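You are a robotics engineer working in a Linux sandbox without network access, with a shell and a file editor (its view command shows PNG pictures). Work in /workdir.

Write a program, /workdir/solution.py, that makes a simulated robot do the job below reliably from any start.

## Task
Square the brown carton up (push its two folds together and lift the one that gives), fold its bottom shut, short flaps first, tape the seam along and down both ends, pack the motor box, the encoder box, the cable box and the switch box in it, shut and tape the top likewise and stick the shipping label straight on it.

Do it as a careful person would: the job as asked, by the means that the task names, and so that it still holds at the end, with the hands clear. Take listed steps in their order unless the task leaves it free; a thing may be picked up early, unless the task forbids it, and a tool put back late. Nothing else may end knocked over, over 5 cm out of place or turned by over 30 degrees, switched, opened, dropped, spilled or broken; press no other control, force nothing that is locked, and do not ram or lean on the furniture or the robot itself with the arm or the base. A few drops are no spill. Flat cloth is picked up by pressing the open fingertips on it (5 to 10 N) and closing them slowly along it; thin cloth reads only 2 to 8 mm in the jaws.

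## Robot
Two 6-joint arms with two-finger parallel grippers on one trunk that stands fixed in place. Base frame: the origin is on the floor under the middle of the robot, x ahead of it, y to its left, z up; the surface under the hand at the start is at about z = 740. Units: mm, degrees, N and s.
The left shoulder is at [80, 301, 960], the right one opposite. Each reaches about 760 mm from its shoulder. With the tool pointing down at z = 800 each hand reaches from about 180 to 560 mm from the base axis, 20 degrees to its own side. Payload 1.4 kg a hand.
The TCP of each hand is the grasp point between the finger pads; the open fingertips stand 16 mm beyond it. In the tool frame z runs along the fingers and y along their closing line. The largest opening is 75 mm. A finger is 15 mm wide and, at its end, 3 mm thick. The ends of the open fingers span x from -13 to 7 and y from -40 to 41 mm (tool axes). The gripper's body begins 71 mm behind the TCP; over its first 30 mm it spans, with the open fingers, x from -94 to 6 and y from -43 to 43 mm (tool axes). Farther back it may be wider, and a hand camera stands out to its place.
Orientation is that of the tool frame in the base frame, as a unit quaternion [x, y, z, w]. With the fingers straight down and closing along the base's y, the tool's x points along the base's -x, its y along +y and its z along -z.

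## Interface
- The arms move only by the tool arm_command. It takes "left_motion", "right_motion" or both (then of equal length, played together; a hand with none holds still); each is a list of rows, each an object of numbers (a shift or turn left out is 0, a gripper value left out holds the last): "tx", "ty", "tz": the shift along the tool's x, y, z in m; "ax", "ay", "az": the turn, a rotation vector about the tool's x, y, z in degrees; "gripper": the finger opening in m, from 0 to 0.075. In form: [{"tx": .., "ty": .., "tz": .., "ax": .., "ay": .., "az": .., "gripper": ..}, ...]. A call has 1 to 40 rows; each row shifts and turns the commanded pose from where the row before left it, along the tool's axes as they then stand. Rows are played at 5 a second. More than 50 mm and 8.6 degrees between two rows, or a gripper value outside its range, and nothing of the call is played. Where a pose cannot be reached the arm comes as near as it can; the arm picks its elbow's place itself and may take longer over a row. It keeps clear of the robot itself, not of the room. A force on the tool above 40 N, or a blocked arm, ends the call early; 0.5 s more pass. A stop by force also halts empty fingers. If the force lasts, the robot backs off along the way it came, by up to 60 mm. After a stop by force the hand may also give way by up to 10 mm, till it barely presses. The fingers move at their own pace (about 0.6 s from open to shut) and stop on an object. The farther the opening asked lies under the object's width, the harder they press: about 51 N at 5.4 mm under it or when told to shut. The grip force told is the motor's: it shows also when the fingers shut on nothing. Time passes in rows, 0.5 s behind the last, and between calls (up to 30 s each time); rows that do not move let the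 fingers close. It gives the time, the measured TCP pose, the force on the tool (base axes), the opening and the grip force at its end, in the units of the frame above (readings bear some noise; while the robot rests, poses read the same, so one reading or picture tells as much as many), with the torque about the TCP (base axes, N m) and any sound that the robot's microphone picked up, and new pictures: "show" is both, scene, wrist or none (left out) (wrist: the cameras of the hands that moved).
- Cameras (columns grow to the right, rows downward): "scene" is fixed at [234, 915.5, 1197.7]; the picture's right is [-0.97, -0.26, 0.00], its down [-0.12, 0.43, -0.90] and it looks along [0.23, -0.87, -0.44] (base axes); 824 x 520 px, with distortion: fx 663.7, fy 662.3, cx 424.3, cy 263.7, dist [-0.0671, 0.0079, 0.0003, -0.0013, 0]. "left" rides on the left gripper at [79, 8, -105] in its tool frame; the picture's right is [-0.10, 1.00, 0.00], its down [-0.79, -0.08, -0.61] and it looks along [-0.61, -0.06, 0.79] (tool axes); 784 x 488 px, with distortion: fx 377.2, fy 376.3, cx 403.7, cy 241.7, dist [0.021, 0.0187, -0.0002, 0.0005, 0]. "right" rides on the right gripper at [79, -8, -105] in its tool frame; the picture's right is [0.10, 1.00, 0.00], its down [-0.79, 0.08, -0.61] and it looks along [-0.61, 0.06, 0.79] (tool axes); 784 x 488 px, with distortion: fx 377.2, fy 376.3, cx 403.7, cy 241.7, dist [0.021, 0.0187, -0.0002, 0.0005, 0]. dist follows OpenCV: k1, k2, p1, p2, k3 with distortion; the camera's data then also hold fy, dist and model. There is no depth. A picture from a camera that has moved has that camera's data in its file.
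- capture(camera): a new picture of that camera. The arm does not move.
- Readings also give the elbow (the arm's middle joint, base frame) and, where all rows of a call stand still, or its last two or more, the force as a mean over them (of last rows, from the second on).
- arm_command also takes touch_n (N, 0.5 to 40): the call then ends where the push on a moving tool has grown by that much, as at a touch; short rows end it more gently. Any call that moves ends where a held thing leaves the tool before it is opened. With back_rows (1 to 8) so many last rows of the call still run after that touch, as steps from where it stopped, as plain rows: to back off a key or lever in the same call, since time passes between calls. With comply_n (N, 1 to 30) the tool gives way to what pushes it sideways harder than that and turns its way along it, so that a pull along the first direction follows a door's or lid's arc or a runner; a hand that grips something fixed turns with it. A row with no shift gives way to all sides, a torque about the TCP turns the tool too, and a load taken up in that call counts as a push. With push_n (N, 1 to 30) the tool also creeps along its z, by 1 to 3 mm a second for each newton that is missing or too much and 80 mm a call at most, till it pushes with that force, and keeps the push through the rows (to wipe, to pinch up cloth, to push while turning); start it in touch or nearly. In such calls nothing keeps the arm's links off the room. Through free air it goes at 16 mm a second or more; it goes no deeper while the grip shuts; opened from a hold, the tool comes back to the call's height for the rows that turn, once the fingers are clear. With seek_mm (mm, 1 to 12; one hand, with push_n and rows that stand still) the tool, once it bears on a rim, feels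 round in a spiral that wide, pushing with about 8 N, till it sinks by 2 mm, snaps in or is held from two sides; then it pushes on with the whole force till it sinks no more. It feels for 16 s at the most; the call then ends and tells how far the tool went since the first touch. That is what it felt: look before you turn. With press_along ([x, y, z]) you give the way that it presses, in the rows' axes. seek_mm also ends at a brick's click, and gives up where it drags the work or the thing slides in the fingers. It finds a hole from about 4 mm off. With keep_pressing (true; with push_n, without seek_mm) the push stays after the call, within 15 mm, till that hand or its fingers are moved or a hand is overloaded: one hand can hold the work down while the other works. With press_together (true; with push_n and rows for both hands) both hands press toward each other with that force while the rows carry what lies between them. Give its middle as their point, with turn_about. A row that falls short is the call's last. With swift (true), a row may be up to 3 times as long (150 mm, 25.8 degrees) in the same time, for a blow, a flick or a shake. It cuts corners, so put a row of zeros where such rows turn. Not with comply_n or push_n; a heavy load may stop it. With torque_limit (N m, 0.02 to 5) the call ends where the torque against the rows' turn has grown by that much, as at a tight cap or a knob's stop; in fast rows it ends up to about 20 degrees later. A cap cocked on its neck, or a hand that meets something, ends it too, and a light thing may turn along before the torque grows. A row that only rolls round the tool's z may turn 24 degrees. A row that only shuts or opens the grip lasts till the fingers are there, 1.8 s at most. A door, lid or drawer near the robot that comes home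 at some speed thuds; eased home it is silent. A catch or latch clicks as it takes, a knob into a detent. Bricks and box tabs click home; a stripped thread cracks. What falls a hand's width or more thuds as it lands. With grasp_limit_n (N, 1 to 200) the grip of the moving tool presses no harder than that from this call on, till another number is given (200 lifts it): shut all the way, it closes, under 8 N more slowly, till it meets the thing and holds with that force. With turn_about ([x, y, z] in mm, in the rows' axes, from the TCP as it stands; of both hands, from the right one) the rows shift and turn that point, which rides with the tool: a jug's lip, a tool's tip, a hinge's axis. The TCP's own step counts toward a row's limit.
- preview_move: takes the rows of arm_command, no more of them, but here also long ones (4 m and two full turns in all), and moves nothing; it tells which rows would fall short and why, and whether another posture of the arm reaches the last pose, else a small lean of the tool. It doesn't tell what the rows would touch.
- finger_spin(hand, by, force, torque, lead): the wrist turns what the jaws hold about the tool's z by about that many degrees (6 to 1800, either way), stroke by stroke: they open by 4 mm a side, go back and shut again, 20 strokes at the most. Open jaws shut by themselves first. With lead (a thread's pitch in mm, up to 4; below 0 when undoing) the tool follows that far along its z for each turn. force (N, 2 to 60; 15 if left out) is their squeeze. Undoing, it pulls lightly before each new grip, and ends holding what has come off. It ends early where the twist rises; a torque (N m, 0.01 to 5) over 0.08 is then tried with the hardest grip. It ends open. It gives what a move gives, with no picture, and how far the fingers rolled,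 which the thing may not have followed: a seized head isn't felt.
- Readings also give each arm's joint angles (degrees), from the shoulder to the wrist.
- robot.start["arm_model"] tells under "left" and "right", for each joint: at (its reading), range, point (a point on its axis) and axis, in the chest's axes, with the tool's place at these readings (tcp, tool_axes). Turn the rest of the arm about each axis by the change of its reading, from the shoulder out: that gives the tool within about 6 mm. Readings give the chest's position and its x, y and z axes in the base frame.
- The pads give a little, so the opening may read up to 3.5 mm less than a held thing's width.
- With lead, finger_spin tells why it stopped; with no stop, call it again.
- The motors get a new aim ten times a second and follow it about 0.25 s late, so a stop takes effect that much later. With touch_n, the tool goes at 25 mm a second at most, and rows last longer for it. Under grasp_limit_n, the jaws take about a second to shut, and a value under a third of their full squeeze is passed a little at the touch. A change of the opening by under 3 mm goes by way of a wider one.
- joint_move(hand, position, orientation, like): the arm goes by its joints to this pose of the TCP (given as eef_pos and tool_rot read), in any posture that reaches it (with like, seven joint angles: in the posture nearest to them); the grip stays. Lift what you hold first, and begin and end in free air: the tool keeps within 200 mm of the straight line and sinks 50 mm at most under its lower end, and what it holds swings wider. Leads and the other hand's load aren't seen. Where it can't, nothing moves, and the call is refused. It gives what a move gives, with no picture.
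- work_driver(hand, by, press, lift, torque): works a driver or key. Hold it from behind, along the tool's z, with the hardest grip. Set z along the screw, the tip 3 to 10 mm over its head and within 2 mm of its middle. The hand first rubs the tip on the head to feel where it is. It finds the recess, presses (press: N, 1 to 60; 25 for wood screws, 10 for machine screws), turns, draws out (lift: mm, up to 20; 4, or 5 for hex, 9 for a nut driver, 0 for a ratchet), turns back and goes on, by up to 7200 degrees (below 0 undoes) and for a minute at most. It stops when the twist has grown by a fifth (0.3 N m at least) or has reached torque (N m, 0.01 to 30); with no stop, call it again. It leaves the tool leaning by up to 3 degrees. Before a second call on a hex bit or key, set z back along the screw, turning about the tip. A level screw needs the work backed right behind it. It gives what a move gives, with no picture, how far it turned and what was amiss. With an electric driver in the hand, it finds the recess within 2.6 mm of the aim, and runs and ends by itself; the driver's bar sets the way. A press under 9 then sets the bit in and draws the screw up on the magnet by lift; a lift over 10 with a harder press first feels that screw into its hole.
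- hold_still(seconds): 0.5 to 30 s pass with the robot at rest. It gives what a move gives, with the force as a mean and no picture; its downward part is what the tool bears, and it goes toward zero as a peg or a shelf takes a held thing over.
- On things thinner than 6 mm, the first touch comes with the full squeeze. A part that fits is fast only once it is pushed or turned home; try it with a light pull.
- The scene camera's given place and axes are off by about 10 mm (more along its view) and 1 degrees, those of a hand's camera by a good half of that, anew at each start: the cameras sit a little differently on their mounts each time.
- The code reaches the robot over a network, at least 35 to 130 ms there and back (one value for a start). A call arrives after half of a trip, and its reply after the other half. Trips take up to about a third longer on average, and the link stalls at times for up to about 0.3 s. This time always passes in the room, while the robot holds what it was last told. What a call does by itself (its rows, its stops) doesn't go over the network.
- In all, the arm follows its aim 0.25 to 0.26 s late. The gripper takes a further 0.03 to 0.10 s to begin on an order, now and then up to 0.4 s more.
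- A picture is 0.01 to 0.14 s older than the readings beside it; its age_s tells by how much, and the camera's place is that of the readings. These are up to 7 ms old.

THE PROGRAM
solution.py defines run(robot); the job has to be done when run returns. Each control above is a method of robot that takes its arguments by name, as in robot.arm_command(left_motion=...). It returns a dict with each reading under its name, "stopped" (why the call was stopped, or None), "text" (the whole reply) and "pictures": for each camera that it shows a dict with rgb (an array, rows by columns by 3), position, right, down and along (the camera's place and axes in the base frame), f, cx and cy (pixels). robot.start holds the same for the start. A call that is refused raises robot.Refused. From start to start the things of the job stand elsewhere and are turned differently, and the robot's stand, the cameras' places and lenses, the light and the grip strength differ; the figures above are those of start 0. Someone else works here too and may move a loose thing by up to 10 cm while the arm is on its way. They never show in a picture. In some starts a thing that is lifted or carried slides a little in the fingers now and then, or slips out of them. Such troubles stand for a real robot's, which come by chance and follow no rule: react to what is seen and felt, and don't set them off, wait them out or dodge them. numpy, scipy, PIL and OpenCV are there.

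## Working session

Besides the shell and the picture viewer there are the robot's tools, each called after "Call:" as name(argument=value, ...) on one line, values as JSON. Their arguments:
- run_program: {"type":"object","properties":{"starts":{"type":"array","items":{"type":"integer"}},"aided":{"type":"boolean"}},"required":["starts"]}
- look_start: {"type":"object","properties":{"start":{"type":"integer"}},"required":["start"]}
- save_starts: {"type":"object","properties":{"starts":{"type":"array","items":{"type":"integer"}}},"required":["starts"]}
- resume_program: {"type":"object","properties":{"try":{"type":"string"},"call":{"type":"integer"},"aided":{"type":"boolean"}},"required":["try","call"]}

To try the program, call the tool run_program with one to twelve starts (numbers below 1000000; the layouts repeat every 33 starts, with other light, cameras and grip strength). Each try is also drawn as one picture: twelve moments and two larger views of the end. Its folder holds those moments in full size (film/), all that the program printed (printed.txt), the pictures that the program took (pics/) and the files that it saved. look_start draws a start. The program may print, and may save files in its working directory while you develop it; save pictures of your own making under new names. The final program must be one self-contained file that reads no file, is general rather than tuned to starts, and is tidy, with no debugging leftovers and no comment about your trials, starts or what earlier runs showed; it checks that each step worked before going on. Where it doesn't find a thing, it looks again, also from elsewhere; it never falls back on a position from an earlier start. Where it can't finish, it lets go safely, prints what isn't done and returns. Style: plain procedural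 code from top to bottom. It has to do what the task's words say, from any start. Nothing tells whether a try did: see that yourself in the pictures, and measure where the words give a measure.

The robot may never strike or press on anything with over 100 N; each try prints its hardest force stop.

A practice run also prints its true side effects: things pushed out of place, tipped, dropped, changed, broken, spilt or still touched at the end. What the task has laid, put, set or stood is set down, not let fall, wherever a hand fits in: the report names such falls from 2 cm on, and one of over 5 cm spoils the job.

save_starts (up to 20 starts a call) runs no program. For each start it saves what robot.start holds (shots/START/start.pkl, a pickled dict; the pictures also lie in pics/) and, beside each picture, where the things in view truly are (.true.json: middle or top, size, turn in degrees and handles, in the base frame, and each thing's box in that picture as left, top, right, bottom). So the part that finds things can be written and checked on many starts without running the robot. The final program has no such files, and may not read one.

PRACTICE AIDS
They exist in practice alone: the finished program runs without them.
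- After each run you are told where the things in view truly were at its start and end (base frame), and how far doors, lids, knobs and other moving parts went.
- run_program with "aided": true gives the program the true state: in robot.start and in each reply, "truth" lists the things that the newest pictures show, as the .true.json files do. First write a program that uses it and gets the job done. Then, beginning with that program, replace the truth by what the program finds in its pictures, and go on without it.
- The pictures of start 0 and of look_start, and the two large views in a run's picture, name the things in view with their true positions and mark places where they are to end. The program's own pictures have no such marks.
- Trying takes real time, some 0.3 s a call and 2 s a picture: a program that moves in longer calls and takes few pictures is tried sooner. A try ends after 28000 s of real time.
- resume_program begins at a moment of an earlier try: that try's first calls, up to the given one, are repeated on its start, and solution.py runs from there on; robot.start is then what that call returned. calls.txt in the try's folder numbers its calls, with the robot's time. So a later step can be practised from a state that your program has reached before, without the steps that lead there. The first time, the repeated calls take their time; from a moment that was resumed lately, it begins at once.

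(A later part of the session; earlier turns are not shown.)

```bash
cd /workdir && cat src/carton.py src/job.py
```

```text
# ---------------------------------------------------------------- squaring and moving the carton

LONG, WIDE = 240.0, 170.0  # from fold to fold
SQUARE_YAW, TAPING_YAW = -90.0, -35.0
FINGER_EDGE = vec(7, 0, 14)


def axes_of(yaw):
    """Level directions along the carton's length (to the robot's right) and across it (away from the robot)."""
    return heading(yaw), heading(yaw + 90)


def apart(local=FINGERTIP):
    return np.linalg.norm(tip("right", local) - tip("left", local))


def require_held(span, local=FINGERTIP, tolerance=20):
    """Check that the fingertips stand as far apart as the carton between them is long."""
    dev_note('apart', apart(local), span)
    require(abs(apart(local) - span) < tolerance, "the hands have no hold of the carton")


def reaching(side, spot, R, axis, local=FINGERTIP):
    """The pose at a spot, leant about an axis as far as the arm's reach calls for."""
    poses = [at(spot, turn(axis, lean) @ R, local) for lean in range(0, 41, 2)]
    return max(poses, key=lambda pose: min(margin(side, *pose), 14))


def right_fold(fold, yaw, angle):
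    return fold + (LONG + WIDE * np.cos(np.radians(angle))) * heading(yaw) + WIDE * np.sin(np.radians(angle)) * Z


def squeeze_poses(fold, yaw, angle, push, straddle=False, gap=0.0, lift=0.0):
    """Both hands on the carton's two folds, with the short walls raised to an angle; fold is the left one.

    The flat carton gives only if the left fingertip pushes low on its fold and the right finger overhangs the other."""
    u, frame, rise = heading(yaw), turn(Z, yaw + 90), np.clip((angle - 15) / 45, 0, 1)
    corner = right_fold(fold, yaw, angle)
    along = unit(corner - fold)
    spot = fold - (3 + 2 * rise + gap) * u + (7 * rise - 5 + lift) * Z
    left = pressing("left", reaching("left", spot, frame @ turn(X, -24 - 12 * rise) @ DOWN, u), push * along - min(push, 4 - 3 * rise) * Z)
    if straddle:
        outer = vec(0, -37.5, 14)
        spot = corner + (6 - 10 * np.clip((90 - angle) / 20, 0, 1)) * u - 15 * Z
        return {"left": left, "right": pressing("right", at(spot, frame @ turn(X, 20) @ leaning(0, 25), outer), -push * along, outer)}
    spot = corner + (6 + gap) * u + (lift - 9 - 6 * rise) * Z
    return {"left": left, "right": pressing("right", reaching("right", spot, frame @ turn(X, 19 * rise - 4) @ DOWN, u), -push * along)}


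def left_fold(middle, yaw, angle=0):
    return middle - (LONG + WIDE * np.cos(np.radians(angle))) / 2 * heading(yaw) + 4 * Z


def fingertips_on(side, point, roll=0):
    """The closed fingertips on a level face, tilted no more than the distance calls for."""
    out = point - SHOULDER[side]
    R = leaning(bearing(out), np.interp(np.hypot(*out[:2]), (430, 600, 730), (10, 42, 66)), roll)
    return at(point, R, (5 if R[2, 0] < 0 else -11, 0, 15))


def drag_flat(middle, yaw, goal):
    """Drag the flat carton over the table under the fingertips of both hands."""
    def spot(side, t):
        return middle + t * (goal - middle) - SIGN[side] * 130 * heading(yaw + t * (SQUARE_YAW - yaw)) + 9 * Z

    def hands(t, lift=0.0, push=0.0, pull=0.0):
        return {side: pressing(side, fingertips_on(side, spot(side, t) + lift * Z), pull * unit(spot(side, 1) - spot(side, 0)) - push * Z)
                for side in SIDES}

    swing(grips={"left": 0, "right": 0}, **hands(0, 50))
    move(speed=60, **both([hands(0, -3), hands(0, 0, 6)]))
    move(speed=80, **both([hands(t, 0, 6, 2.7) for t in np.linspace(0.1, 1, 6)]))
    move(speed=120, **both([hands(1), hands(1, 50)]))


def rising(fold, yaw, angles, most, torque):
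    """Waypoints that raise the short walls through these angles, pushing so as to put this torque (N m) on the folds."""
    return both([squeeze_poses(fold, yaw, angle, min(most, 10 * torque / np.sin(np.radians(angle)))) for angle in angles])


def take_folds(middle, yaw, angle):
    """Set the closed fingertips on the two folds of the carton as it lies; returns the left fold."""
    fold, gap, low = left_fold(middle, yaw, angle), 9 + angle / 3, max(angle - 6, 1.4)
    swing(grips={"left": 0, "right": 0}, **squeeze_poses(fold, yaw, low, 0, gap=gap, lift=110))
    if angle == 0:
        require_still_there(SIDES, FLAT_CARTON, "card", middle, yaw, "carton")
    move(**squeeze_poses(fold, yaw, low, 0, gap=gap, lift=14))
    move(speed=30, **squeeze_poses(fold, yaw, low, 0, gap=gap, lift=-5))
    move(speed=50, **squeeze_poses(fold, yaw, low, 6))
    require_held(np.linalg.norm(right_fold(fold, yaw, angle) - fold) + 6, tolerance=20 + angle / 2)
    return fold


def crack_open(fold, yaw):
    """Push the two folds together and lift the right one; push harder for as long as the carton stays flat."""
    for push, torque in ((21, 0.68), (25, 0.85)):
        move(speed=70, **both([squeeze_poses(fold, yaw, 8, now) for now in (6, push, push, push)]))
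        move(speed=40, **rising(fold, yaw, (11, 14, 17, 20, 23, 26), push, torque))
        dev('26')
        move(speed=80, **rising(fold, yaw, (30, 35, 40, 45), push, 0.6))
        dev_note('cracked', push, apart())
        if apart() < 400:
            return
        move(speed=80, **rising(fold, yaw, (35, 25, 15, 8), 7, torque))
    move(speed=50, **both([squeeze_poses(fold, yaw, 1.4, 4), squeeze_poses(fold, yaw, 1.4, 0, gap=9)]))
    raise Failed("the carton does not give")


def raise_walls(fold, yaw, first):
    """Raise the short walls from an angle on, and bend them past square so that they stay."""
    u, frame, inner = heading(yaw), turn(Z, yaw + 90), vec(0, 39, 14)

    def astride(angle, push=0.0):
        return squeeze_poses(fold, yaw, angle, push, straddle=True)

    def on_top(angle, down, along=0.0):
        spot = right_fold(fold, yaw, angle) - 68 * u + 3 * Z
        R = frame @ turn(X, np.interp(angle, (94, 125), (20, 3))) @ leaning(0, 25)
        return pressing("right", at(spot, R, inner), -down * Z - along * u, inner)

    move(speed=80, **rising(fold, yaw, range(first + 5, 91, 5), 17, 0.45))
    dev('arc')
    require_held(292, tolerance=30)
    wait(2)
    move(speed=150, **both([squeeze_poses(fold, yaw, angle, push) for angle, push in ((70, 1.5), (50, 0.5), (35, 0), (20, 0))]))
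    dev('back')
    seat = astride(30)["right"]
    move(right=[shifted(aim("right"), 15 * u + 60 * Z), shifted(seat, 15 * u + 80 * Z)])
    grip(2, right=75)
    move(speed=100, right=shifted(seat, 10 * u))
    dev('seat')
    move(speed=120, **both([astride(angle, 3) for angle in (35, 45, 55, 65, 75, 85, 94)]))
    dev('94')
    move(speed=60, right=on_top(94, 7, 2))
    move(left=[shifted(aim("left"), 50 * Z - 30 * u), REST["left"]])
    dev('top')
    move(speed=100, right=[on_top(100, 7, 1.5), on_top(110, 6.5, 0.5), on_top(120, 5), on_top(128, 5), on_top(135, 5)])
    dev('135')
    wait(3)
    move(speed=100, right=[on_top(125, 2), on_top(112, 1), on_top(100, 0), shifted(on_top(90, 0), 50 * Z)])


def wall_hold(side, point, yaw, pitch, gap=0.0, push=0.0):
    """Closed fingertips on a short wall; the fingers stand 34 degrees off its normal and are pitched about it."""
    u, v = axes_of(yaw)
    n, a, b = SIGN[side] * u, np.radians(34), np.radians(pitch)
    R = tool(np.cos(a) * n + np.sin(a) * (np.cos(b) * v - np.sin(b) * Z), n)
    return pressing(side, at(point - (LONG / 2 + 4 + gap) * n, R, FINGER_EDGE), push * (n + 0.12 * Z), FINGER_EDGE)


def quarter_turn(middle, yaw, below, ahead, grasp):
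    """Take the carton by its short walls and roll it away from the robot by 90 degrees, onto the station.

    below and ahead tell how far it reaches from its walls' middle, grasp where it is held (ahead, up): level with
    its centre of mass and behind it, so that it ends hanging the right way even if it swivels between the fingertips."""
    def hold(t, lift=0.0, gap=0.0, push=0.0, ease=0.0):
        a, heading_now = np.radians(90 * t), yaw + (SQUARE_YAW - yaw) * t
        point = middle + (state["square"] - middle) * t + (below * np.cos(a) + ahead * np.sin(a) + lift) * Z
        point = point + turn(heading(heading_now), -90 * t) @ (grasp[0] * heading(heading_now + 90) + grasp[1] * Z)
        pitch = np.interp(middle[0], (360, 435), (40, 26)) + 82 * t - ease
        return {side: wall_hold(side, point, heading_now, pitch, gap, push) for side in SIDES}

    swing(grips={"left": 0, "right": 0}, **hold(0, 60, 55))
    move(**hold(0, 0, 28))
    move(speed=60, **hold(0, push=8))
    dev('held')
    require_held(248, FINGER_EDGE)
    move(speed=120, spin=30, **both([hold(t, 12, push=8) for t in np.linspace(0, 1, 13)]))
    dev('turned')
    move(speed=40, **hold(1, -5, push=8))
    dev('down')
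    require_held(248, FINGER_EDGE)
    move(speed=80, **both([hold(1, 0, 25), hold(1, 25, 55, ease=15), hold(1, 70, 90, ease=40)]))


def slide(middle, yaw, goal, goal_yaw, height, drag=0.7, squeeze=6):
    """Slide the standing carton to another place and heading between two closed fingertips."""
    def hold(t, gap=0.0, push=0.0):
        u, v = axes_of(yaw + (goal_yaw - yaw) * t)
        poses = {}
        for side, spread, pitch, roll in (("left", 55, 95, 90), ("right", 62, 42, -60)):
            n, a, b = SIGN[side] * u, np.radians(spread), np.radians(pitch)
            R = tool(np.cos(a) * n + np.sin(a) * (np.cos(b) * v - np.sin(b) * Z), n) @ turn(Z, roll)
            spot = middle + (goal - middle) * t + (height - TABLE) * Z - (LONG / 2 + 6 + gap) * n
            poses[side] = pressing(side, at(spot, R), push * n - (t > 0) * (push > 0) * drag * SIGN[side] * np.sign(goal_yaw - yaw) * v)
        return poses

    swing(grips={"left": 0, "right": 0}, **hold(0, 28))
    move(speed=50, **both([hold(0, -4), hold(0, push=2), hold(0, push=squeeze)]))
    require_held(252)
    move(speed=90, spin=25, **both([hold(t, push=squeeze) for t in np.linspace(0, 1, 9)[1:]]))
    dev('slid')
    dev_note('slid', apart())
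    move(speed=80, **hold(1, 26))


# ---------------------------------------------------------------- flaps

def on_flap(hinge, inward, angle, radius, gap):
    """A point off the outer face of a flap that is bent in by an angle, and that face's normal."""
    a = np.radians(angle)
    normal = np.sin(a) * Z - np.cos(a) * inward
    return hinge + radius * (np.sin(a) * inward + np.cos(a) * Z) + gap * normal, normal


def bending(angle):
    """The share of its full resistance that a flap puts up at an angle."""
    return min(1.0, (angle + 2) / 17)


def fold_short_flaps(middle, yaw, top, packed):
    """Bend the short flaps far in and hold them, so that they spring back to about level; boxes stop the right one early."""
    u, _ = axes_of(yaw)

    def hands(angle, push=0.0, radius=58, gap=8):
        poses = {}
        for side in SIDES:
            n, own = SIGN[side] * u, min(angle, 107) if packed and side == "right" else angle
            tilt = np.radians(np.interp(own, (90, 150), (30, 16)))
            spot, normal = on_flap(middle + (top - 6.5 - TABLE) * Z - LONG / 2 * n, n, own, radius, gap)
            poses[side] = pressing(side, at(spot, tool(np.sin(tilt) * n - np.cos(tilt) * Z, -n), (-3, 0, 13)),
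                                   -push * normal - 5 * (own < angle and push > 0) * Z)
        return poses

    swing(grips={"left": 0, "right": 0}, **hands(0, radius=85, gap=65))
    move(**hands(0, gap=22))
    move(speed=100, **both([hands(angle, 4.3 * bending(angle)) for angle in (0, *np.linspace(15, 154, 10))]))
    dev('short')
    wait(5)
    move(speed=120, **both([hands(angle) for angle in (134, 112, 90, 70)] + [hands(45, radius=75, gap=35)]))
    move(**{side: shifted(aim(side), vec(0, 90 * SIGN[side], 30)) for side in SIDES})


def far_flap_pose(middle, yaw, top, angle, push=0.0, along=-45, radius=66, gap=3, width=44):
    """The left hand astride the far flap: the pad of its outer finger bends it, the other lands on the near flap."""
    u, v = axes_of(yaw)
    spot, normal = on_flap(middle + (top - 2.5 - TABLE) * Z + along * u + 86.5 * v, -v, angle, radius, gap)
    return pressing("left", at(spot - width / 2 * v, leaning(yaw, 40)), -push * normal)


def fold_long_flaps(middle, yaw, top, packed):
    """Shut the near flap, then the far one; the left hand stays to hold both.

    While the near one is pushed, the left hand braces the empty carton at its far flap. On the packed carton it
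    presses the right short flap, which would stand in the way, down on the boxes."""
    u, v = axes_of(yaw)

    def near(angle, push=0.0, radius=62, gap=5, pull=0.0, tilt=50 if packed else 40):
        spot, normal = on_flap(middle + (top - 2.5 - TABLE) * Z + 12 * u - 86.5 * v, v, angle, radius, gap)
        return pressing("right", at(spot, leaning(yaw + 101, tilt, 40)), pull * v - push * normal)

    def near_held(push=17.0, pull=0.0):
        return near(90, push, gap=2, pull=pull, tilt=39)

    def far(angle, push=0.0, **how):
        return far_flap_pose(middle, yaw, top, angle, push, **how)

    def brace(push=0.0, radius=45, gap=3):
        return far(0, push, along=10, radius=radius, gap=gap, width=60)

    def hold_down(angle, push=0.0, gap=5):
        spot, _ = on_flap(middle + (top - 6.5 - TABLE) * Z + LONG / 2 * u + 36 * v, -u, angle, 62, gap)
        return pressing("left", at(spot, leaning(yaw, 29), (-3, 0, 13)), -push * Z)

    angles = (0, 8, 16, 24, 32, 40, 50, 60, 70, 80, 90)
    pushes = [near(a, 7.5 * bending(a)) for a in angles[:-2]] + [near(80, 9, gap=3), near(90, 11, gap=2)]
    if packed:
        swing(grips={"left": 0, "right": 0}, left=shifted(hold_down(60), 85 * Z), right=near(0, radius=100, gap=50))
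        move(speed=130, left=hold_down(60, gap=20), right=near(0, gap=20))
        move(speed=70, left=[hold_down(70, 2), hold_down(90, 4), hold_down(106, 17)])
        move(speed=60, right=pushes)
        move(speed=130, left=[hold_down(95), shifted(hold_down(90), 110 * Z)])
        move(left=far(0, radius=125, gap=14), grips={"left": 44})
        move(speed=110, left=far(0, radius=61, gap=12), right=near_held())
    else:
        swing(grips={"left": 60, "right": 0}, left=brace(radius=135, gap=22), right=near(0, radius=100, gap=50))
        move(left=brace(gap=22), right=near(0, gap=20))
        move(speed=60, left=[brace(max(7 * bending(a) * np.cos(np.radians(a + 12)), 0.7)) for a in angles], right=pushes)
        move(speed=110, left=[far(0, along=10, gap=10), far(0, gap=10)], right=near_held(), grips={"left": 44})
    dev('near90')
    angles = (0, 8, 16, 26, 38, 50, 65, 80)
    move(speed=70, left=[far(a, 8.5 * bending(a)) for a in angles],
         right=[near_held(pull=7 * bending(a) * np.cos(np.radians(a))) for a in angles])
    dev('far80')
    move(speed=60, left=far(90, 18, gap=2))
    dev_note('held flaps', tip("left")[2] - top, tip("right")[2] - top)
    state["jammed"] = max(tip(side)[2] for side in SIDES) > top + 16
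    require(not state["jammed"], "the long flaps did not go down")
    off = near_held(0)
    move(speed=150, right=[off, shifted(off, 40 * Z - 20 * v), shifted(off, 70 * Z - 150 * v)])


# ---------------------------------------------------------------- the job

TRIES = 4


def station(xs, y, yaw, along, half_width):
    """The first of these places at which the carton, reaching so far along itself, keeps clear of the instruction board."""
    rim = block(np.linspace(*along, 15), np.linspace(-half_width, half_width, 9), (20,))
    x = next((x for x in xs if gaps_to([state["room"]["board", 0]], placed(rim, (x, y, yaw))[None], 0).min() > 12), xs[-1])
    return vec(x, y, TABLE)


def plan_room():
    """Choose where the carton is to lie and stand, and note which part of the table it and the hands need."""
    middle, yaw = state["planned_for"] = state["carton"]
    square = station(np.arange(np.clip(middle[0] - 45, 400, 435), 355, -5), 20, SQUARE_YAW, (-150, 260), 136)
    state.update(square=square, flat=square - 55 * Y)
    for end, x in (("bottom", 405), ("top", 430)):
        state[end] = station(np.arange(x, x - 35, -5), -10, TAPING_YAW, (-124, 124), 89)
    state["needed"] = [(vec(600, -200, 0), 0, 500, 375, 900), (square + vec(25, 135, 0), 0, 65, 140, 900),
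                       (state["flat"], SQUARE_YAW, 216, 146, 900), (state["flat"] + 15 * X, SQUARE_YAW, 262, 45, 900)]
    state["needed"] += [(middle + t * (state["flat"] - middle), yaw + t * (SQUARE_YAW - yaw), 205 + 8 * t, 134 + 8 * t, 900)
                        for t in np.linspace(0, 1, 6)]


def make_gun_ready():
    for _ in range(3):
        find_gun(state["room"]["roll"][0])
        dev_gun()
        if gun_is_ready(*state["gun"]):
            return
        shift_gun(*gun_parking())
    raise Failed("the tape gun does not stay where it is put")


def put_gun_back():
    goal, goal_yaw = state["gun_at_first"]
    for _ in range(3):
        find_gun(state["room"]["roll"][0])
        dev_gun()
        if np.linalg.norm(state["gun"][0] - goal) < 20 and abs(state["gun"][1] - goal_yaw) < 10:
            return
        shift_gun(goal, goal_yaw)
    raise Failed("the tape gun does not stay where it is put")


def make_room():
    """Move the tape gun and the boxes out of the way of the carton."""
    plan_room()
    find_lost_boxes()
    rest("left")
    make_gun_ready()
    rest("right")
    for _ in range(12):
        names = [name for name in BOX_SIZE if in_the_way(name, *state["room"][name][:2])]
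        if not names:
            return
        move_a_box(names)
    raise Failed("the boxes are still in the way")


def bring_flat():
    """Drag the flat carton to where both hands can push hard on its folds."""
    for off, turned in ((18, 5), (25, 7), (35, 9)):
        middle, yaw = carton(*OPENINGS)
        if OPENINGS[state["stage"]] > 10 or np.linalg.norm(middle - state["flat"]) < off and abs(yaw - SQUARE_YAW) < turned:
            return
        if np.linalg.norm(middle - state["planned_for"][0]) > 40:
            make_room()
        drag_flat(middle, yaw, state["flat"])
        note_carton(state["stage"], state["flat"], SQUARE_YAW)
        state["planned_for"] = state["carton"]
    raise Failed("the flat carton does not follow the fingers")


def square_up():
    bring_flat()
    (middle, yaw), angle = state["carton"], OPENINGS[state["stage"]]
    if state["stage"] == "a tube":
        return
    fold = take_folds(middle, yaw, angle)
    if angle < 10:
        crack_open(fold, yaw)
    raise_walls(fold, yaw, angle if angle > 10 else 45)
    note_carton("a tube", vec(*fold[:2], TABLE) + LONG / 2 * heading(yaw), yaw)
    carton(*OPENINGS)
    require(state["stage"] == "a tube", "the carton did not stay square")


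def turn_over(before, after, below, ahead, grasp):
    place = carton(before, after)
    if state["stage"] == before:
        quarter_turn(*place, below, ahead, grasp)
        note_carton(after, state["square"], SQUARE_YAW)
        carton()


def bring_to(station_name):
    """Slide the standing carton to a station."""
    goal, goal_yaw = state[station_name], SQUARE_YAW if station_name == "square" else TAPING_YAW
    off, turned = (25, 6) if station_name == "square" else (14, 3.5)
    for _ in range(4):
        middle, yaw = carton()
        if np.linalg.norm(middle - goal) < off and abs(yaw - goal_yaw) < turned:
            return
        slide(middle, yaw, goal, goal_yaw, *((812, 1.5, 9) if state["packed"] else (890, 0.7, 6)))
        note_carton(state["stage"], goal, goal_yaw)
    raise Failed("the carton does not go where it is pushed")


def fold_short(end, top):
    bring_to("square")
    fold_short_flaps(*carton(), top, end == "top")
    note_carton(f"half shut at the {end}", *state["carton"])
    require(not flaps_stand(find_carton(state["stage"]), end, "open", "half shut"), "a short flap sprang back up")


def shut_and_tape(end, top):
    half_shut, shut = f"half shut at the {end}", f"shut at the {end}"
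    carton(half_shut, shut)
    if state["jammed"]:
        fold_short(end, top)
    make_gun_ready()
    bring_to(end)
    fold_long_flaps(*carton(), top, end == "top")
    note_carton(shut, *state["carton"])
    find_carton(shut, sides=["right"])
    take_gun()
    bare = lay_tape(*state["carton"], top)
    rest("left")
    lay_gun_down()
    require(not bare, "no tape went on " + " and ".join(bare))
    require(not flaps_stand(find_carton(shut), end, "half shut", "shut"), "the tape does not hold the flaps")


def pack(name):
    bring_to("square")
    rest("right")
    find_lost_boxes()
    for _ in range(8):
        if name in state["packed"]:
            return
        taking = best_grasp(name, *state["room"][name][:2], PACKING_GRASPS)
        if taking is None:
            move_a_box([name])
        elif pick_box(name, *taking):
            lower_into_carton(name, taking[1])
            note_carton(state["stage"], *state["carton"])
    raise Failed(f"the {name} cannot be taken up")


JOB = [("finding the things", survey), ("making room", make_room), ("squaring the carton", square_up),
       ("turning its bottom up", turn_over, "a tube", "open at the bottom", 89, 136, (-45, 0)),
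       ("folding the short bottom flaps", fold_short, "bottom", INVERTED_TOP),
       ("shutting and taping the bottom", shut_and_tape, "bottom", INVERTED_TOP),
       ("sliding the carton back", bring_to, "square"),
       ("turning it on its side", turn_over, "shut at the bottom", "lying on its side", 136, 89, (-55, -13)),
       ("turning it upright", turn_over, "lying on its side", "open at the top", 89, 54, (-46, 0)),
       *((f"packing the {name}", pack, name) for name in BOX_SIZE),
       ("folding the short top flaps", fold_short, "top", UPRIGHT_TOP),
       ("shutting and taping the top", shut_and_tape, "top", UPRIGHT_TOP),
       ("putting the tape gun back", put_gun_back), ("sliding the carton back", bring_to, "square"),
       ("taking the label", take_label), ("laying it on the carton", lay_label), ("pressing it down", press_label),
       ("clearing the hands", rest)]


def let_go():
    """Take the hands out of the way and put down what they hold."""
    state["seen"] = False
    if state["box"] and not holds_box():
        state["box"], state["carried"]["left"], state["lost_at"] = None, [], vec(*tip("left")[:2], TABLE)
    if state["gun_held"] and not holds_gun():
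        state["gun_held"], state["carried"]["right"], state["load"]["right"] = False, [], None
        note_gun(*state["gun"])
    get_clear()
    with suppress(Failed):
        if state["gun_held"]:
            lay_gun_down()
        if state["box"]:
            set_box_down(*state["box"])


def persist(step, *arguments):
    for _ in range(TRIES):
        try:
            step(*arguments)
            return True
        except Exception as trouble:
            print(f"Trouble: {trouble}.")
            let_go()
    return False


def run(robot):
    begin(robot)
    for k, (_, *step) in enumerate(JOB):
        if not persist(*step):
            print("Not done: " + "; ".join(name for name, *_ in JOB[k:]) + ".")
            return
    print("The carton is packed, taped and labelled.")
```

```bash
cd /workdir && cat src/vision.py src/dev.py
```

```text
# ---------------------------------------------------------------- pictures
# A view is a picture of a hand's camera, split by colour, together with the arm's readings at that moment.

COLOURS = {
    "card": lambda r, b, light: (r - b > 0.44) & (r > 0.1) & (r < 0.75) & (b < -0.8 * r),
    "orange": lambda r, b, light: (r > 0.42) & (b < -0.5 * r) & (b > -1.25 * r),
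    "red": lambda r, b, light: (r > 0.35) & (b > -0.35 * r),
    "gun red": lambda r, b, light: (r > 0.35) & (b > -0.35 * r),
    "blue": lambda r, b, light: (r < -0.18) & (b > 0.24),
    "green": lambda r, b, light: (r < -0.33) & (b < -0.15),
    "yellow": lambda r, b, light: (r < 0.15) & (b < -1.2),
    "white": lambda r, b, light: (light > 1.4) & (abs(r) < 0.2) & (abs(b) < 0.25),
    "dark": lambda r, b, light: light < 0.65,
    "grey": lambda r, b, light: (light > 0.55) & (light < 1.4) & (abs(r) < 0.05) & (abs(b) < 0.07)}
BOX_COLOUR = {"motor box": "blue", "encoder box": "green", "cable box": "orange", "switch box": "red"}
COARSE = 4
FINGER_CORNERS = np.array([(-14, -1, 17), (8, -1, 17), (-14, 4, 17), (8, 4, 17), (-38, -1, -8), (-80, -1, -60), (-80, 24, -60),
                           (8, -1, -72), (8, 25, -66)], float)


def mount_of(side, errors):
    place, axes = state["mount"][side]
    return place + errors[CAMERA_PLACE], from_rotvec(errors[CAMERA_TURN]) @ axes


def camera_pose(view, errors=None):
    """Where the camera of a view truly was, given its arm's errors."""
    side, q = view["side"], view["joints"][view["side"]]
    errors = state["errors"][side] if errors is None else errors
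    key = errors.tobytes()
    if view.get("errors") != key:
        (p, R), (place, axes) = pose_for(side, q + unread(q, errors)), mount_of(side, errors)
        view.update(errors=key, camera=(p + errors[SEAT] - state["errors"][side][SEAT] + R @ place, R @ axes))
    return view["camera"]


def project(view, camera, points):
    f, fy, cx, cy, k1, k2 = view["lens"]
    q = (points - camera[0]) @ camera[1]
    xy = q[:, :2] / np.maximum(q[:, 2:], 15)
    square = np.minimum((xy * xy).sum(1, keepdims=True), 2.0)
    return xy * (1 + k1 * square + k2 * square ** 2) * (f, fy) + (cx, cy)


def rays(view, camera, pixels):
    f, fy, cx, cy, k1, k2 = view["lens"]
    xy = (pixels - vec(cx, cy)) / (f, fy)
    square = (xy * xy).sum(-1, keepdims=True)
    d = np.concatenate([xy / (1 + k1 * square + k2 * square ** 2), np.ones_like(square)], -1) @ camera[1].T
    return d / np.linalg.norm(d, axis=-1, keepdims=True)


def at_height(view, pixels, height):
    """The points at a height that pixels of a view show."""
    camera = camera_pose(view)
    d = rays(view, camera, pixels)
    return camera[0] + d * (height - camera[0][2]) / np.minimum(d[..., 2:], -0.02)


def unhidden(view):
    """The part of a view, coarsely, that the robot's own arms do not cover."""
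    rows, columns = view["shape"]
    pixels = COARSE * (np.dstack(np.meshgrid(np.arange(columns // COARSE), np.arange(rows // COARSE))) + 0.5)
    camera = camera_pose(view)
    d, fingers = rays(view, camera, pixels), np.zeros(pixels.shape[:2], np.uint8)
    mount = mount_of(view["side"], state["errors"][view["side"]])
    for mirror in (vec(1, 1, 1), vec(1, -1, 1)):
        corners = project(view, mount, (FINGER_CORNERS + view["widths"][view["side"]] / 2 * Y) * mirror)
        cv2.fillConvexPoly(fingers, cv2.convexHull((corners / COARSE).astype(np.int32)), 1)
    free = cv2.dilate(fingers, np.ones((5, 5), np.uint8)) == 0
    for side in SIDES:
        q = view["joints"][side]
        balls, radii = body(side, (q + unread(q, state["errors"][side]))[None], vec(view["widths"][side]))
        first = 2 * len(FINGER_BALLS) if side == view["side"] else 0
        balls, radii = balls[0, first:] - camera[0], radii[first:] + (0 if side == view["side"] else 12)
        distances = np.linalg.norm(balls, axis=1)
        apart = distances > radii + 25
        free &= (d @ (balls[apart] / distances[apart, None]).T < np.sqrt(1 - (radii / distances)[apart] ** 2)).all(-1)
    return free


def snapshot(side):
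    shot = picture(side)
    place, axes = state["mount"][side]
    R = camera_axes(shot) @ axes.T
    q = joints_for(side, shot["position"] - R @ place + state["errors"][side][SEAT], R)
    view = {"side": side, "shape": shot["rgb"].shape[:2], "masks": {}, "widths": {hand: opening(hand) for hand in SIDES},
            "joints": {side: q, OTHER[side]: read_joints(OTHER[side])},
            "lens": (shot["f"], shot.get("fy", shot["f"]), shot["cx"], shot["cy"], *shot.get("dist", (0, 0))[:2])}
    view["free"] = unhidden(view)
    rgb = cv2.GaussianBlur(shot["rgb"].astype(np.float32), (0, 0), 0.9) + 6
    hues = np.dstack([np.log(rgb[..., 0] / rgb[..., 1]), np.log(rgb[..., 2] / rgb[..., 1]), rgb.mean(2)])
    rows, columns = np.nonzero(view["free"])
    middling = (abs(at_height(view, COARSE * np.column_stack([columns, rows]), TABLE) - vec(450, 50, 0))[:, :2] < (170, 430)).all(1)
    samples = hues[COARSE * rows[middling], COARSE * columns[middling]]
    samples = samples[(abs(samples[:, 0] - 0.05) < 0.17) & (abs(samples[:, 1] + 0.1) < 0.22) & (samples[:, 2] > 65)]
    if len(samples) > 400:
        state["greys"][side].append(np.median(samples, axis=0))
    grey = np.median(state["greys"][side] or [(0.05, -0.1, 105)], axis=0)
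    r, b, light = hues[..., 0] - grey[0], hues[..., 1] - grey[1], hues[..., 2] / grey[2]
    view["warmth"] = (r - b).astype(np.float16)
    for colour, test in COLOURS.items():
        view["masks"][colour] = (test(r, b, light) & ((rgb.max(2) > 26) | (colour == "dark"))).astype(np.uint8)
    return view


def outlines(mask, least=40):
    contours = cv2.findContours(cv2.morphologyEx(mask, cv2.MORPH_CLOSE, np.ones((5, 5), np.uint8)), cv2.RETR_LIST, cv2.CHAIN_APPROX_SIMPLE)[0]
    return [cv2.convexHull(contour)[:, 0] for contour in contours if -cv2.contourArea(contour, True) > least]


def blobs(view, colour):
    """The convex outlines of the patches of a colour, together with the white labels printed on them."""
    if (colour, "blobs") not in view:
        hulls = outlines(view["masks"][colour])
        if colour == "white":
            hulls = [hull for hull in hulls if hull.min() > 1 and (hull.max(0) < vec(*view["shape"][::-1]) - 2).all()]
        elif colour in BOX_COLOUR.values() and hulls:
            mask = np.zeros(view["shape"], np.uint8)
            for hull in hulls:
                cv2.fillConvexPoly(mask, hull, 1)
                for label in blobs(view, "white"):
                    touching = sum(cv2.pointPolygonTest(hull, point.tolist(), True) > -4 for point in label.astype(float))
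                    if touching > 1 and cv2.contourArea(label) < 3 * cv2.contourArea(hull):
                        cv2.fillConvexPoly(mask, label, 1)
            hulls = outlines(mask)
        view[colour, "blobs"] = hulls
    return view[colour, "blobs"]


def layer(view, colour):
    """A view's mask of a colour with print and labels filled in, fine and as coarse votes for and against."""
    if (colour, "layer") not in view:
        mask = view["masks"][colour].copy()
        for hull in blobs(view, colour) if colour not in ("card", "grey") else ():
            cv2.fillConvexPoly(mask, hull, 255)
        mask = 255 * np.minimum(mask, 1)
        view[colour, "layer"] = cv2.GaussianBlur(mask, (0, 0), 1.0), cv2.resize(mask, view["free"].shape[::-1], interpolation=cv2.INTER_AREA)
    fine, coarse = view[colour, "layer"]
    return fine, (coarse / np.float32(127.5) - 1) * view["free"]


# ---------------------------------------------------------------- fitting shapes to views
# A shape is a list of convex parts, each given by its corners; a place is its x, y and yaw on the table.

def block(x, y, z):
    return np.array([(a, b, c) for a in x for b in y for c in z], float)


def disc(x, y, radius, heights):
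    return np.array([(x + radius * np.cos(a), y + radius * np.sin(a), z) for a in np.arange(20) * np.pi / 10 for z in heights])


def placed(points, place):
    c, s = np.cos(np.radians(place[2])), np.sin(np.radians(place[2]))
    return points @ np.array([(c, s, 0), (-s, c, 0), (0, 0, 1)]) + (place[0], place[1], TABLE + (place[3] if len(place) > 3 else 0))


def silhouette(view, camera, shape, place, scale):
    mask = np.zeros((view["shape"][0] // scale, view["shape"][1] // scale), np.uint8)
    for part in shape:
        points = placed(part, place)
        if ((points - camera[0]) @ camera[1][:, 2]).max() > 40:
            pixels = np.clip((project(view, camera, points) + 0.5) / scale - 0.5, -1500, 1500)
            cv2.fillConvexPoly(mask, cv2.convexHull(np.round(8 * pixels).astype(np.int32)), 1, shift=3)
    return mask


def search(views, shape, colour, starts, steps=(16, 8, 4)):
    """Places near the starts, best first, where the shape covers most of its colour and has least of it around."""
    cameras, worths = [camera_pose(view) for view in views], [layer(view, colour)[1] for view in views]
    size = np.linalg.norm(np.concatenate(shape)[:, :2], axis=1).max()

    def votes(place):
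        total = 0.0
        for view, camera, worth in zip(views, cameras, worths):
            mask = silhouette(view, camera, shape, place, COARSE)
            x, y, w, h = cv2.boundingRect(mask)
            near = np.s_[max(y - 3, 0):y + h + 3, max(x - 3, 0):x + w + 3]
            around = cv2.dilate(mask[near], np.ones((7, 7), np.uint8)) > mask[near]
            total += worth[near][mask[near] > 0].sum() - 0.7 * np.maximum(worth[near][around], 0).sum()
        return total

    best = sorted(((votes(place), *place) for place in starts), reverse=True)[:10]
    for step in steps:
        for k, (score, *place) in enumerate(best):
            for _ in range(12):
                trials = [place + sign * step * way for sign in (1, -1) for way in (X, Y, 70 / size * Z)]
                trial = max((votes(trial), *trial) for trial in trials)
                if trial[0] <= score:
                    break
                score, *place = best[k] = trial
        best.sort(reverse=True)
        best = [one for k, one in enumerate(best) if all(np.abs(np.subtract(one, other)[1:]).max() > 2 * step for other in best[:k])][:5]
    return [vec(*place) for _, *place in best]


def find_edges(view, camera, shape, place, colour, reach):
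    """Points on the shape's outline, with the nearest edge of its colour across it: points, pixels, normals, found."""
    points, tangents, middles = [], [], []
    for part in shape:
        corners = placed(part, place) - camera[0]
        q = corners @ tool(corners.mean(0), camera[1][:, 0])
        ring = part[cv2.convexHull((500 * q[:, :2] / np.maximum(q[:, 2:], 5)).astype(np.float32), returnPoints=False)[:, 0]]
        for a, b in zip(ring, np.roll(ring, 1, axis=0)):
            count = max(1, int(400 * np.linalg.norm(b - a) / np.linalg.norm(corners.mean(0)) / 9))
            points += [a + (k + 0.5) / count * (b - a) for k in range(count)]
            tangents += [(b - a) / (np.linalg.norm(b - a) + 1e-9)] * count
            middles += [part.mean(0)] * count
    points, tangents, middles = np.array(points), np.array(tangents), np.array(middles)
    pixels, along, inward = (project(view, camera, placed(points + step, place)) for step in (0, tangents, (middles - points) / 100))
    normals = (along - pixels)[:, ::-1] * (1, -1)
    normals *= -np.sign((normals * (inward - pixels)).sum(1, keepdims=True)) / (np.linalg.norm(normals, axis=1, keepdims=True) + 1e-9)
    steps = np.arange(-reach - 2, reach + 2.1, 0.5)
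    lines = (pixels[:, None] + steps[:, None] * normals[:, None]).astype(np.float32)

    def along_lines(image, scale=1, outside=0):
        return cv2.remap(image.astype(np.float32), (lines + 0.5) / scale - 0.5, None, cv2.INTER_LINEAR, borderValue=outside)

    seen = along_lines(view["free"], COARSE) > 0.99
    profile = along_lines(layer(view, colour)[0]) / 255
    falls = (profile[:, :-8] - profile[:, 8:]) * seen[:, :-8] * seen[:, 8:]
    nearest = (falls * (1 - 0.4 * abs(steps[4:-4]) / reach)).argmax(1)
    weights = np.maximum(falls - 0.3, 0) * (abs(np.arange(falls.shape[1]) - nearest[:, None]) <= 5)
    shift = weights @ steps[4:-4] / (weights.sum(1) + 1e-9)
    middle = len(steps) // 2
    outline = (seen[:, middle - 6] & seen[:, middle + 6] & ((placed(points, place) - camera[0]) @ camera[1][:, 2] > 40)
               & (along_lines(silhouette(view, camera, shape, place, 1))[:, middle + 7] < 0.5))
    found = falls[np.arange(len(points)), nearest] > 0.6
    return points[outline], (pixels + shift[:, None] * normals)[outline], normals[outline], found[outline]


def adjust(sights, guess, spreads, unpack, reaches, more_misses=lambda x: ()):
    """Fit unknowns so that outlines fall on edges; returns them, their uncertainty and the share of outline that fits.

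    sights are (view, shape, colour); unpack turns the unknowns into a camera pose and a place for each of them."""
    def misses(x, edges):
        return np.concatenate([((project(view, camera, placed(points[found], place)) - pixels[found]) * normals[found]).sum(1)
                               for (view, _, _), (camera, place), (points, pixels, normals, found) in zip(sights, unpack(x), edges)]
                              + [more_misses(x)])

    x, spreads = np.array(guess, float), np.array(spreads, float)
    for reach in reaches:
        edges = [find_edges(view, camera, shape, place, colour, reach)
                 for (view, shape, colour), (camera, place) in zip(sights, unpack(x))]
        miss = misses(x, edges)
        on_outline = np.arange(len(miss)) < len(miss) - len(more_misses(x))
        slopes = np.column_stack([(misses(x + 0.01 * step, edges) - miss) / 0.01 for step in np.eye(len(x))])
        for tolerance in max(reach / 6, 1.0) * vec(4, 2, 1, 1):
            weights = np.where(on_outline, 1 / (1 + (miss / tolerance) ** 2) / 6, 1)
            information = slopes.T @ (weights[:, None] * slopes) + np.diag(spreads ** -2)
            x = x - np.linalg.solve(information, slopes.T @ (weights * miss) + (x - guess) / spreads ** 2)
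            miss = misses(x, edges)
    fitting = (abs(miss[on_outline]) < 3.5).sum() / max(sum(len(found) for *_, found in edges), 12)
    return x, np.sqrt(np.diag(np.linalg.inv(information))), fitting


def refine(views, shape, colour, place, reaches=(14, 8, 5)):
    cameras = [camera_pose(view) for view in views]
    return adjust([(view, shape, colour) for view in views], place, (40, 40, 25, 6)[:len(place)],
                  lambda x: [(camera, x) for camera in cameras], reaches)


def showing(views, shape, place, most=6):
    """The views that show most of a shape at this place, and from steepest above."""
    def worth(view):
        camera = camera_pose(view)
        steepness = unit(camera[0] - placed(np.concatenate(shape), place).mean(0))[2]
        return np.sqrt((silhouette(view, camera, shape, place, COARSE) * view["free"]).sum()) * max(steepness - 0.2, 0)

    ranked = sorted(((worth(view), k) for k, view in enumerate(views)), reverse=True)
    return [views[k] for value, k in ranked[:most] if value > 0.4 * ranked[0][0]]


def best_fit(views, shape, colour, starts, vague=3.0):
    """The share of a shape's outline that fits the views at its best place near the starts, and that place."""
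    best = 0.0, None
    for place in search(views, shape, colour, starts)[:3]:
        best_views = showing(views, shape, place)
        if best_views and best[0] < 0.6:
            place, spread, fitting = refine(best_views, shape, colour, place)
            dev_fit(colour, place, spread, fitting, len(best_views))
            if fitting > best[0] and spread[:2].max() < vague:
                best = fitting, place
    return best


def locate(views, shape, colour, starts, least=0.55, vague=3.0):
    fitting, place = best_fit(views, shape, colour, starts, vague)
    return place if fitting > least else None


def coverage(views, shape, place, colour, but=()):
    """The share of a shape's visible silhouette, apart from another shape's, that has a colour."""
    votes = np.concatenate([layer(view, colour)[1][view["free"] & (
        silhouette(view, camera_pose(view), shape, place, COARSE) > silhouette(view, camera_pose(view), but, place, COARSE))]
        for view in views])
    return (votes > 0).sum() / max(len(votes), 1)


def require_still_there(sides, shape, colour, middle, yaw, what):
    """Check from where the hands stand that a thing's outline is still where it was seen."""
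    views, place = [snapshot(side) for side in sides], vec(*middle[:2], yaw)
    now, _, fitting = refine(views, shape, colour, place, (24, 14, 8))
    dev_note('still there', now - place, fitting, coverage(views, shape, place, colour))
    require(fitting > 0.4 and np.abs(now - place).max() < 14, f"the {what} is no longer where it was seen")


def spots_of(views, colour, height, least=300, most=20000):
    """Where the patches of a colour would lie if they were at a height; least and most bound their area in mm2."""
    spots = []
    for view in views:
        for hull in blobs(view, colour):
            spot = at_height(view, hull.mean(0), TABLE + height)
            area = cv2.contourArea(hull) * (np.linalg.norm(spot - camera_pose(view)[0]) / view["lens"][0]) ** 2
            if least < area < most and 160 < spot[0] < 950 and abs(spot[1]) < 700:
                if all(np.linalg.norm(spot[:2] - other) > 15 for other in spots):
                    spots.append(spot[:2])
    return spots


def starts_at(spots, yaws, local=(0, 0)):
    """Places that put a point of a shape on each of the spots."""
    return [(*(spot - placed(vec(*local, 0), (0, 0, yaw))[:2]), yaw) for spot in spots for yaw in yaws]


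def on_table(place):
    return vec(place[0], place[1], TABLE), place[2]


def around(middle, yaw, reach=100, step=50, turns=(0,)):
    return [(middle[0] + x, middle[1] + y, yaw + a) for x in range(-reach, reach + 1, step)
            for y in range(-reach, reach + 1, step) for a in turns]


# ---------------------------------------------------------------- looking

def look_pose(side, target, distance, azimuth, elevation, roll=0.0):
    """The tool pose from which the camera sees a target just beyond the fingers."""
    d = np.cos(np.radians(elevation)) * heading(azimuth) - np.sin(np.radians(elevation)) * Z
    return at(target - distance * d, turn(d, roll) @ tool(d, -Z) @ turn(Y, 26), state["mount"][side][0])


def view_pose(side, target, distance, azimuth, elevation, roll=0):
    """The free pose for looking at a target that is nearest to the one wished for."""
    options = [(abs(more) / 6 + abs(aside) / 3 + abs(steeper) + abs(other - roll) / 5, distance + more, azimuth + aside, elevation + steeper, other)
               for more in (-100, -50, 0, 50, 120, 200) for aside in range(-60, 61, 15) for steeper in range(-32, 41, 8)
               for other in (0, 25, -25) if 26 < elevation + steeper < 87]
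    for _, *option in sorted(options):
        pose = look_pose(side, target, *option)
        if margin(side, *pose) > 6:
            joints = {side: joints_for(side, *pose)[None], OTHER[side]: joints_for(OTHER[side], *measured(OTHER[side]))[None]}
            if gaps_along(joints, dict.fromkeys(SIDES, vec(75)), [side]).min() > 25:
                return pose
    raise Failed(f"the {side} hand has no room to look from")


def look_from(**poses):
    try:
        swing(grips={side: 75 for side in poses if not state["carried"][side]}, **poses)
    except OutOfReach:
        for side in poses:
            settle(side)
    return [snapshot(side) for side in poses]


def find(what, side, targets, distance, place_in):
    """Look at the targets, then at the first one from other sides, till place_in finds a place in the views."""
    views = []
    for target, more, aside, elevation in ([(targets[0], 0, 0, 62)] + [(target, 100, 0, 54) for target in targets[1:]]
                                           + [(targets[0], 100, aside, 54) for aside in (40, -40)]):
        views += look_from(**{side: view_pose(side, target, distance + more, bearing(target - SHOULDER[side]) + aside, elevation)})
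        place = place_in(views)
        if place is not None:
            return place
    raise Failed(f"the {what} is nowhere to be seen")


# ---------------------------------------------------------------- DEV ONLY
import json, pickle, time, sys, glob, traceback
np.set_printoptions(precision=1, suppress=True, linewidth=200)
_log = open('log.txt', 'a', buffering=1)
_n = [0]
SHOW = ('trouble', 'near90', 'far80', 'tape_over', 'tape_wall', 'label_free'); QUIET = True; STOP_AFTER = 99; FIRST = [0]; STEP = [0]; SKIP = ()
def log(*a):
    print(*a, file=_log)
def _keep(): return {a: b for a, b in state.items() if a not in ('robot', 'reading')}
class Spy:
    def __init__(s, r):
        s.r = r; s.start = r.start; s.Refused = r.Refused; s.n = 0; s.last = 0; s.truth = r.start.get('truth'); s.t0 = time.time()
    def __getattr__(s, name):
        def f(**k):
            r = getattr(s.r, name)(**k); s.n += 1
            if 'truth' in r: s.truth = r['truth']
            if name != 'capture':
                s.last = s.n
                why = r.get('stopped') or 'out of reach' in r['text']
                with open('states.pkl', 'ab') as fh:
                    pickle.dump((s.n, r['time'], r['left_eef_pos'], r['right_eef_pos'], _keep(), [x for x in SIDES if why and x + '_motion' in k], STEP[0], False), fh)
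                fr = sys._getframe(1)
                while fr.f_code.co_name in ('order', 'play', 'move', 'swing', 'grip', 'wait', 'rest'): fr = fr.f_back
                t = f"#{s.n} t={r['time']} {fr.f_code.co_name}"
                for side in SIDES:
                    if side + '_motion' in k or name != 'arm_command':
                        state['reading'] = r; p = measured(side)[0]; e = p - state['aim'][side][0]
                        t += f" {side[0].upper()}{p} e{e} F{np.array(r[side+'_wrist_force'])} w{r[side+'_gripper_width']}"
                extra = [l for l in r['text'].split('\n') if not l.startswith(('left_', 'right_', 'time', 'chest', 'left joints', 'right joints'))]
                log(t, ' ; '.join(extra))
            return r
        return f
_tag = ['']
_picture = picture
def picture(c):
    pic = _picture(c); _n[0] += 1
    name = f's{_n[0]:03d}_{_tag[0]}_{c}'
    cv2.imwrite(name + '.png', pic['rgb'][..., ::-1])
    d = {k: v for k, v in pic.items() if k != 'rgb'}
    pickle.dump({'cam': d, 'truth': state['robot'].truth, 'state': _keep(), 'reading': {k: v for k, v in state['reading'].items() if k not in ('pictures', 'text', 'truth')}}, open(name + '.pkl', 'wb'))
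    log('snap', name, 'call', state['robot'].n)
    return pic
_snapshot = snapshot
def snapshot(side):
    fr = sys._getframe(1)
    while fr.f_code.co_name in ('<listcomp>', 'look_from', 'find', 'carton_views'): fr = fr.f_back
    _tag[0] = fr.f_code.co_name.replace('_', '').replace('requirestillthere', 'still'); return _snapshot(side)
def snap(*cams, tag=''):
    _tag[0] = tag.replace('_', ''); return [picture(c) for c in cams]
def truth(name=None):
    T = {t['name']: t for t in state['robot'].truth or []}
    return T if name is None else T.get(name)
def carton_log(keys=('left wall', 'flap')):
    o = []
    for n, t in sorted(truth().items()):
        if n == 'brown carton': o.append(f"c{t.get('centre')} yaw{t['yaw']} tilt{t.get('tilt')}")
        elif 'now' in t and any(k in n for k in keys): o.append(f"{''.join(w[:2] for w in n.split()[2:] if w != 'flap')}={t['now']:.0f}")
    log('   TRUE', ' '.join(o))
def dev(tag, cams=('scene',)):
    if SHOW is None or tag in SHOW:
        snap(*cams, tag=tag); carton_log()
        if 'label' in tag: label_log()
def label_log():
    t = truth('shipping label'); log('   TRUE label', t and {k: v for k, v in t.items() if k not in ('box', 'name', 'size')})
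def dev_label(place):
    log('   LABEL', place, 'carton', state['carton']); label_log()
def dev_note(*a): log('   NOTE', *[np.round(x, 2) if isinstance(x, (float, np.ndarray)) else x for x in a])
def dev_fit(what, place, spread, fitting, n):
    log('   FIT', what, np.round(place, 1), 'sd', np.round(spread[:3], 2), f'share {fitting:.2f} views {n}')
def dev_roll(point, m, yaw, top):
    u, v = axes_of(yaw); r = tip('right', ROLLER) - m
    log('      ROLL', np.array(point), f's {-r@u:.0f} z {r[2]+TABLE-top:.0f} v {r@v:.0f}')
def dev_gun():
    g = truth('red tape gun'); log('   GUN', state['gun'][0][:2], round(state['gun'][1], 1), 'true', g and (g['handles'][0], g['yaw'], g['tilt']))
def dev_carton(views):
    m, yaw = state['carton']; t = truth('brown carton'); st = state['stage']; e = ''
    if t:
        ty = wrap(t['yaw'] - yaw, 180) + yaw; u, v = axes_of(ty); c = vec(*t['centre'][:2], TABLE)
        w = truth('brown carton left wall') or truth('brown carton right wall') or {'now': 90}; a = np.radians(w['now'])
        c = c + 85 * np.cos(a) * u + (87 * np.sin(a) * v if 'bottom' in st else -87 * np.sin(a) * v if 'top' in st else 0)
        e = f'err u {(m-c)@u:.1f} v {(m-c)@v:.1f} yaw {yaw-ty:.1f}'
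    log('   CARTON', st, m[:2], round(yaw, 1), e); carton_log()
_note_box = note_box
def note_box(name, middle, yaw):
    _note_box(name, middle, yaw); t = truth(name)
    log('   BOX', name, middle[:2], round(yaw), 'true', t and (t['centre'], t['yaw'], t['tilt']))
_play = play
def play(paths, grips=None, grip_at=0.0, **options):
    for side, path in paths.items():
        m = [margin(side, *pose) for pose in path]
        if min(m) < 0.5:
            k = int(np.argmin(m)); log('   LOW MARGIN', side, round(min(m), 1), path[k][0], joints_for(side, *path[k]))
    return _play(paths, grips, grip_at, **options)
_fp = free_path
def free_path(ends, widths, moving):
    t = time.process_time(); j = _fp(ends, widths, moving); g = gaps_along(j, widths, moving); t = time.process_time() - t
    N = ['arms'] + [s[0] + ':' + str(n) for s in moving for n in {**FIXTURES, **state['room']}]; w = lambda r: f'{r.min():.0f} {N[r.argmin()]}'
    if t > 1.5 or g.min() < 8: log(f'   PLAN {sys._getframe(2).f_code.co_name} {t:.1f}s gap {w(g.min(0))} ends {w(g[0])}, {w(g[-1])}')
    return j
_begin = begin
def begin(robot):
    r = robot.start
    if r['time'] < 0.5: return _begin(Spy(robot))
    state.update(robot=Spy(robot), reading=r)
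    for f in sorted(glob.glob('/workdir/runs/*/states.pkl'), reverse=True):
        C = []
        with open(f, 'rb') as fh:
            while True:
                try: n, t, lp, rp, keep, lost, step, boundary = pickle.load(fh)
                except Exception: break
                e = np.abs(np.r_[lp, rp] - np.r_[r['left_eef_pos'], r['right_eef_pos']]).max()
                if abs(t - r["time"]) < 25 and e < 4.0: C.append((abs(t - r['time']) + 5 * e - boundary, t, keep, lost, n, step))
        if C:
            _, t, keep, lost, n, step = min(C, key=lambda c: c[0])
            state.update(dict(heard='', jumbled=False, jammed=False, gun_touched=True, planned_for=keep.get('carton')), **keep); state['robot'].n = state['robot'].last = n; FIRST[0] = step; state['seen'] = False
            for side in lost: resync(side)
            log('resumed', f, n, 'step', step); return
    raise RuntimeError('NO STATE FOUND')
_k = [-1]
_let_go = let_go
def let_go():
    log('   TROUBLE', repr(sys.exc_info()[1]), [f'{f.name}:{f.lineno}' for f in traceback.extract_tb(sys.exc_info()[2])][1:7]); dev('trouble'); _let_go()
_persist = persist
def persist(step, *a):
    _k[0] += 1; k = STEP[0] = _k[0]
    if k < FIRST[0] or k > STOP_AFTER or k in SKIP: return True
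    r = state['reading']; s = state['robot']
    log(f'STEP {k} {JOB[k][0]} | call {s.last} t={r["time"]} rt={time.time()-s.t0:.0f} cpu={time.process_time():.0f}')
    with open('states.pkl', 'ab') as fh: pickle.dump((s.last, r['time'], r['left_eef_pos'], r['right_eef_pos'], _keep(), [], k, True), fh)
    return _persist(step, *a)
```

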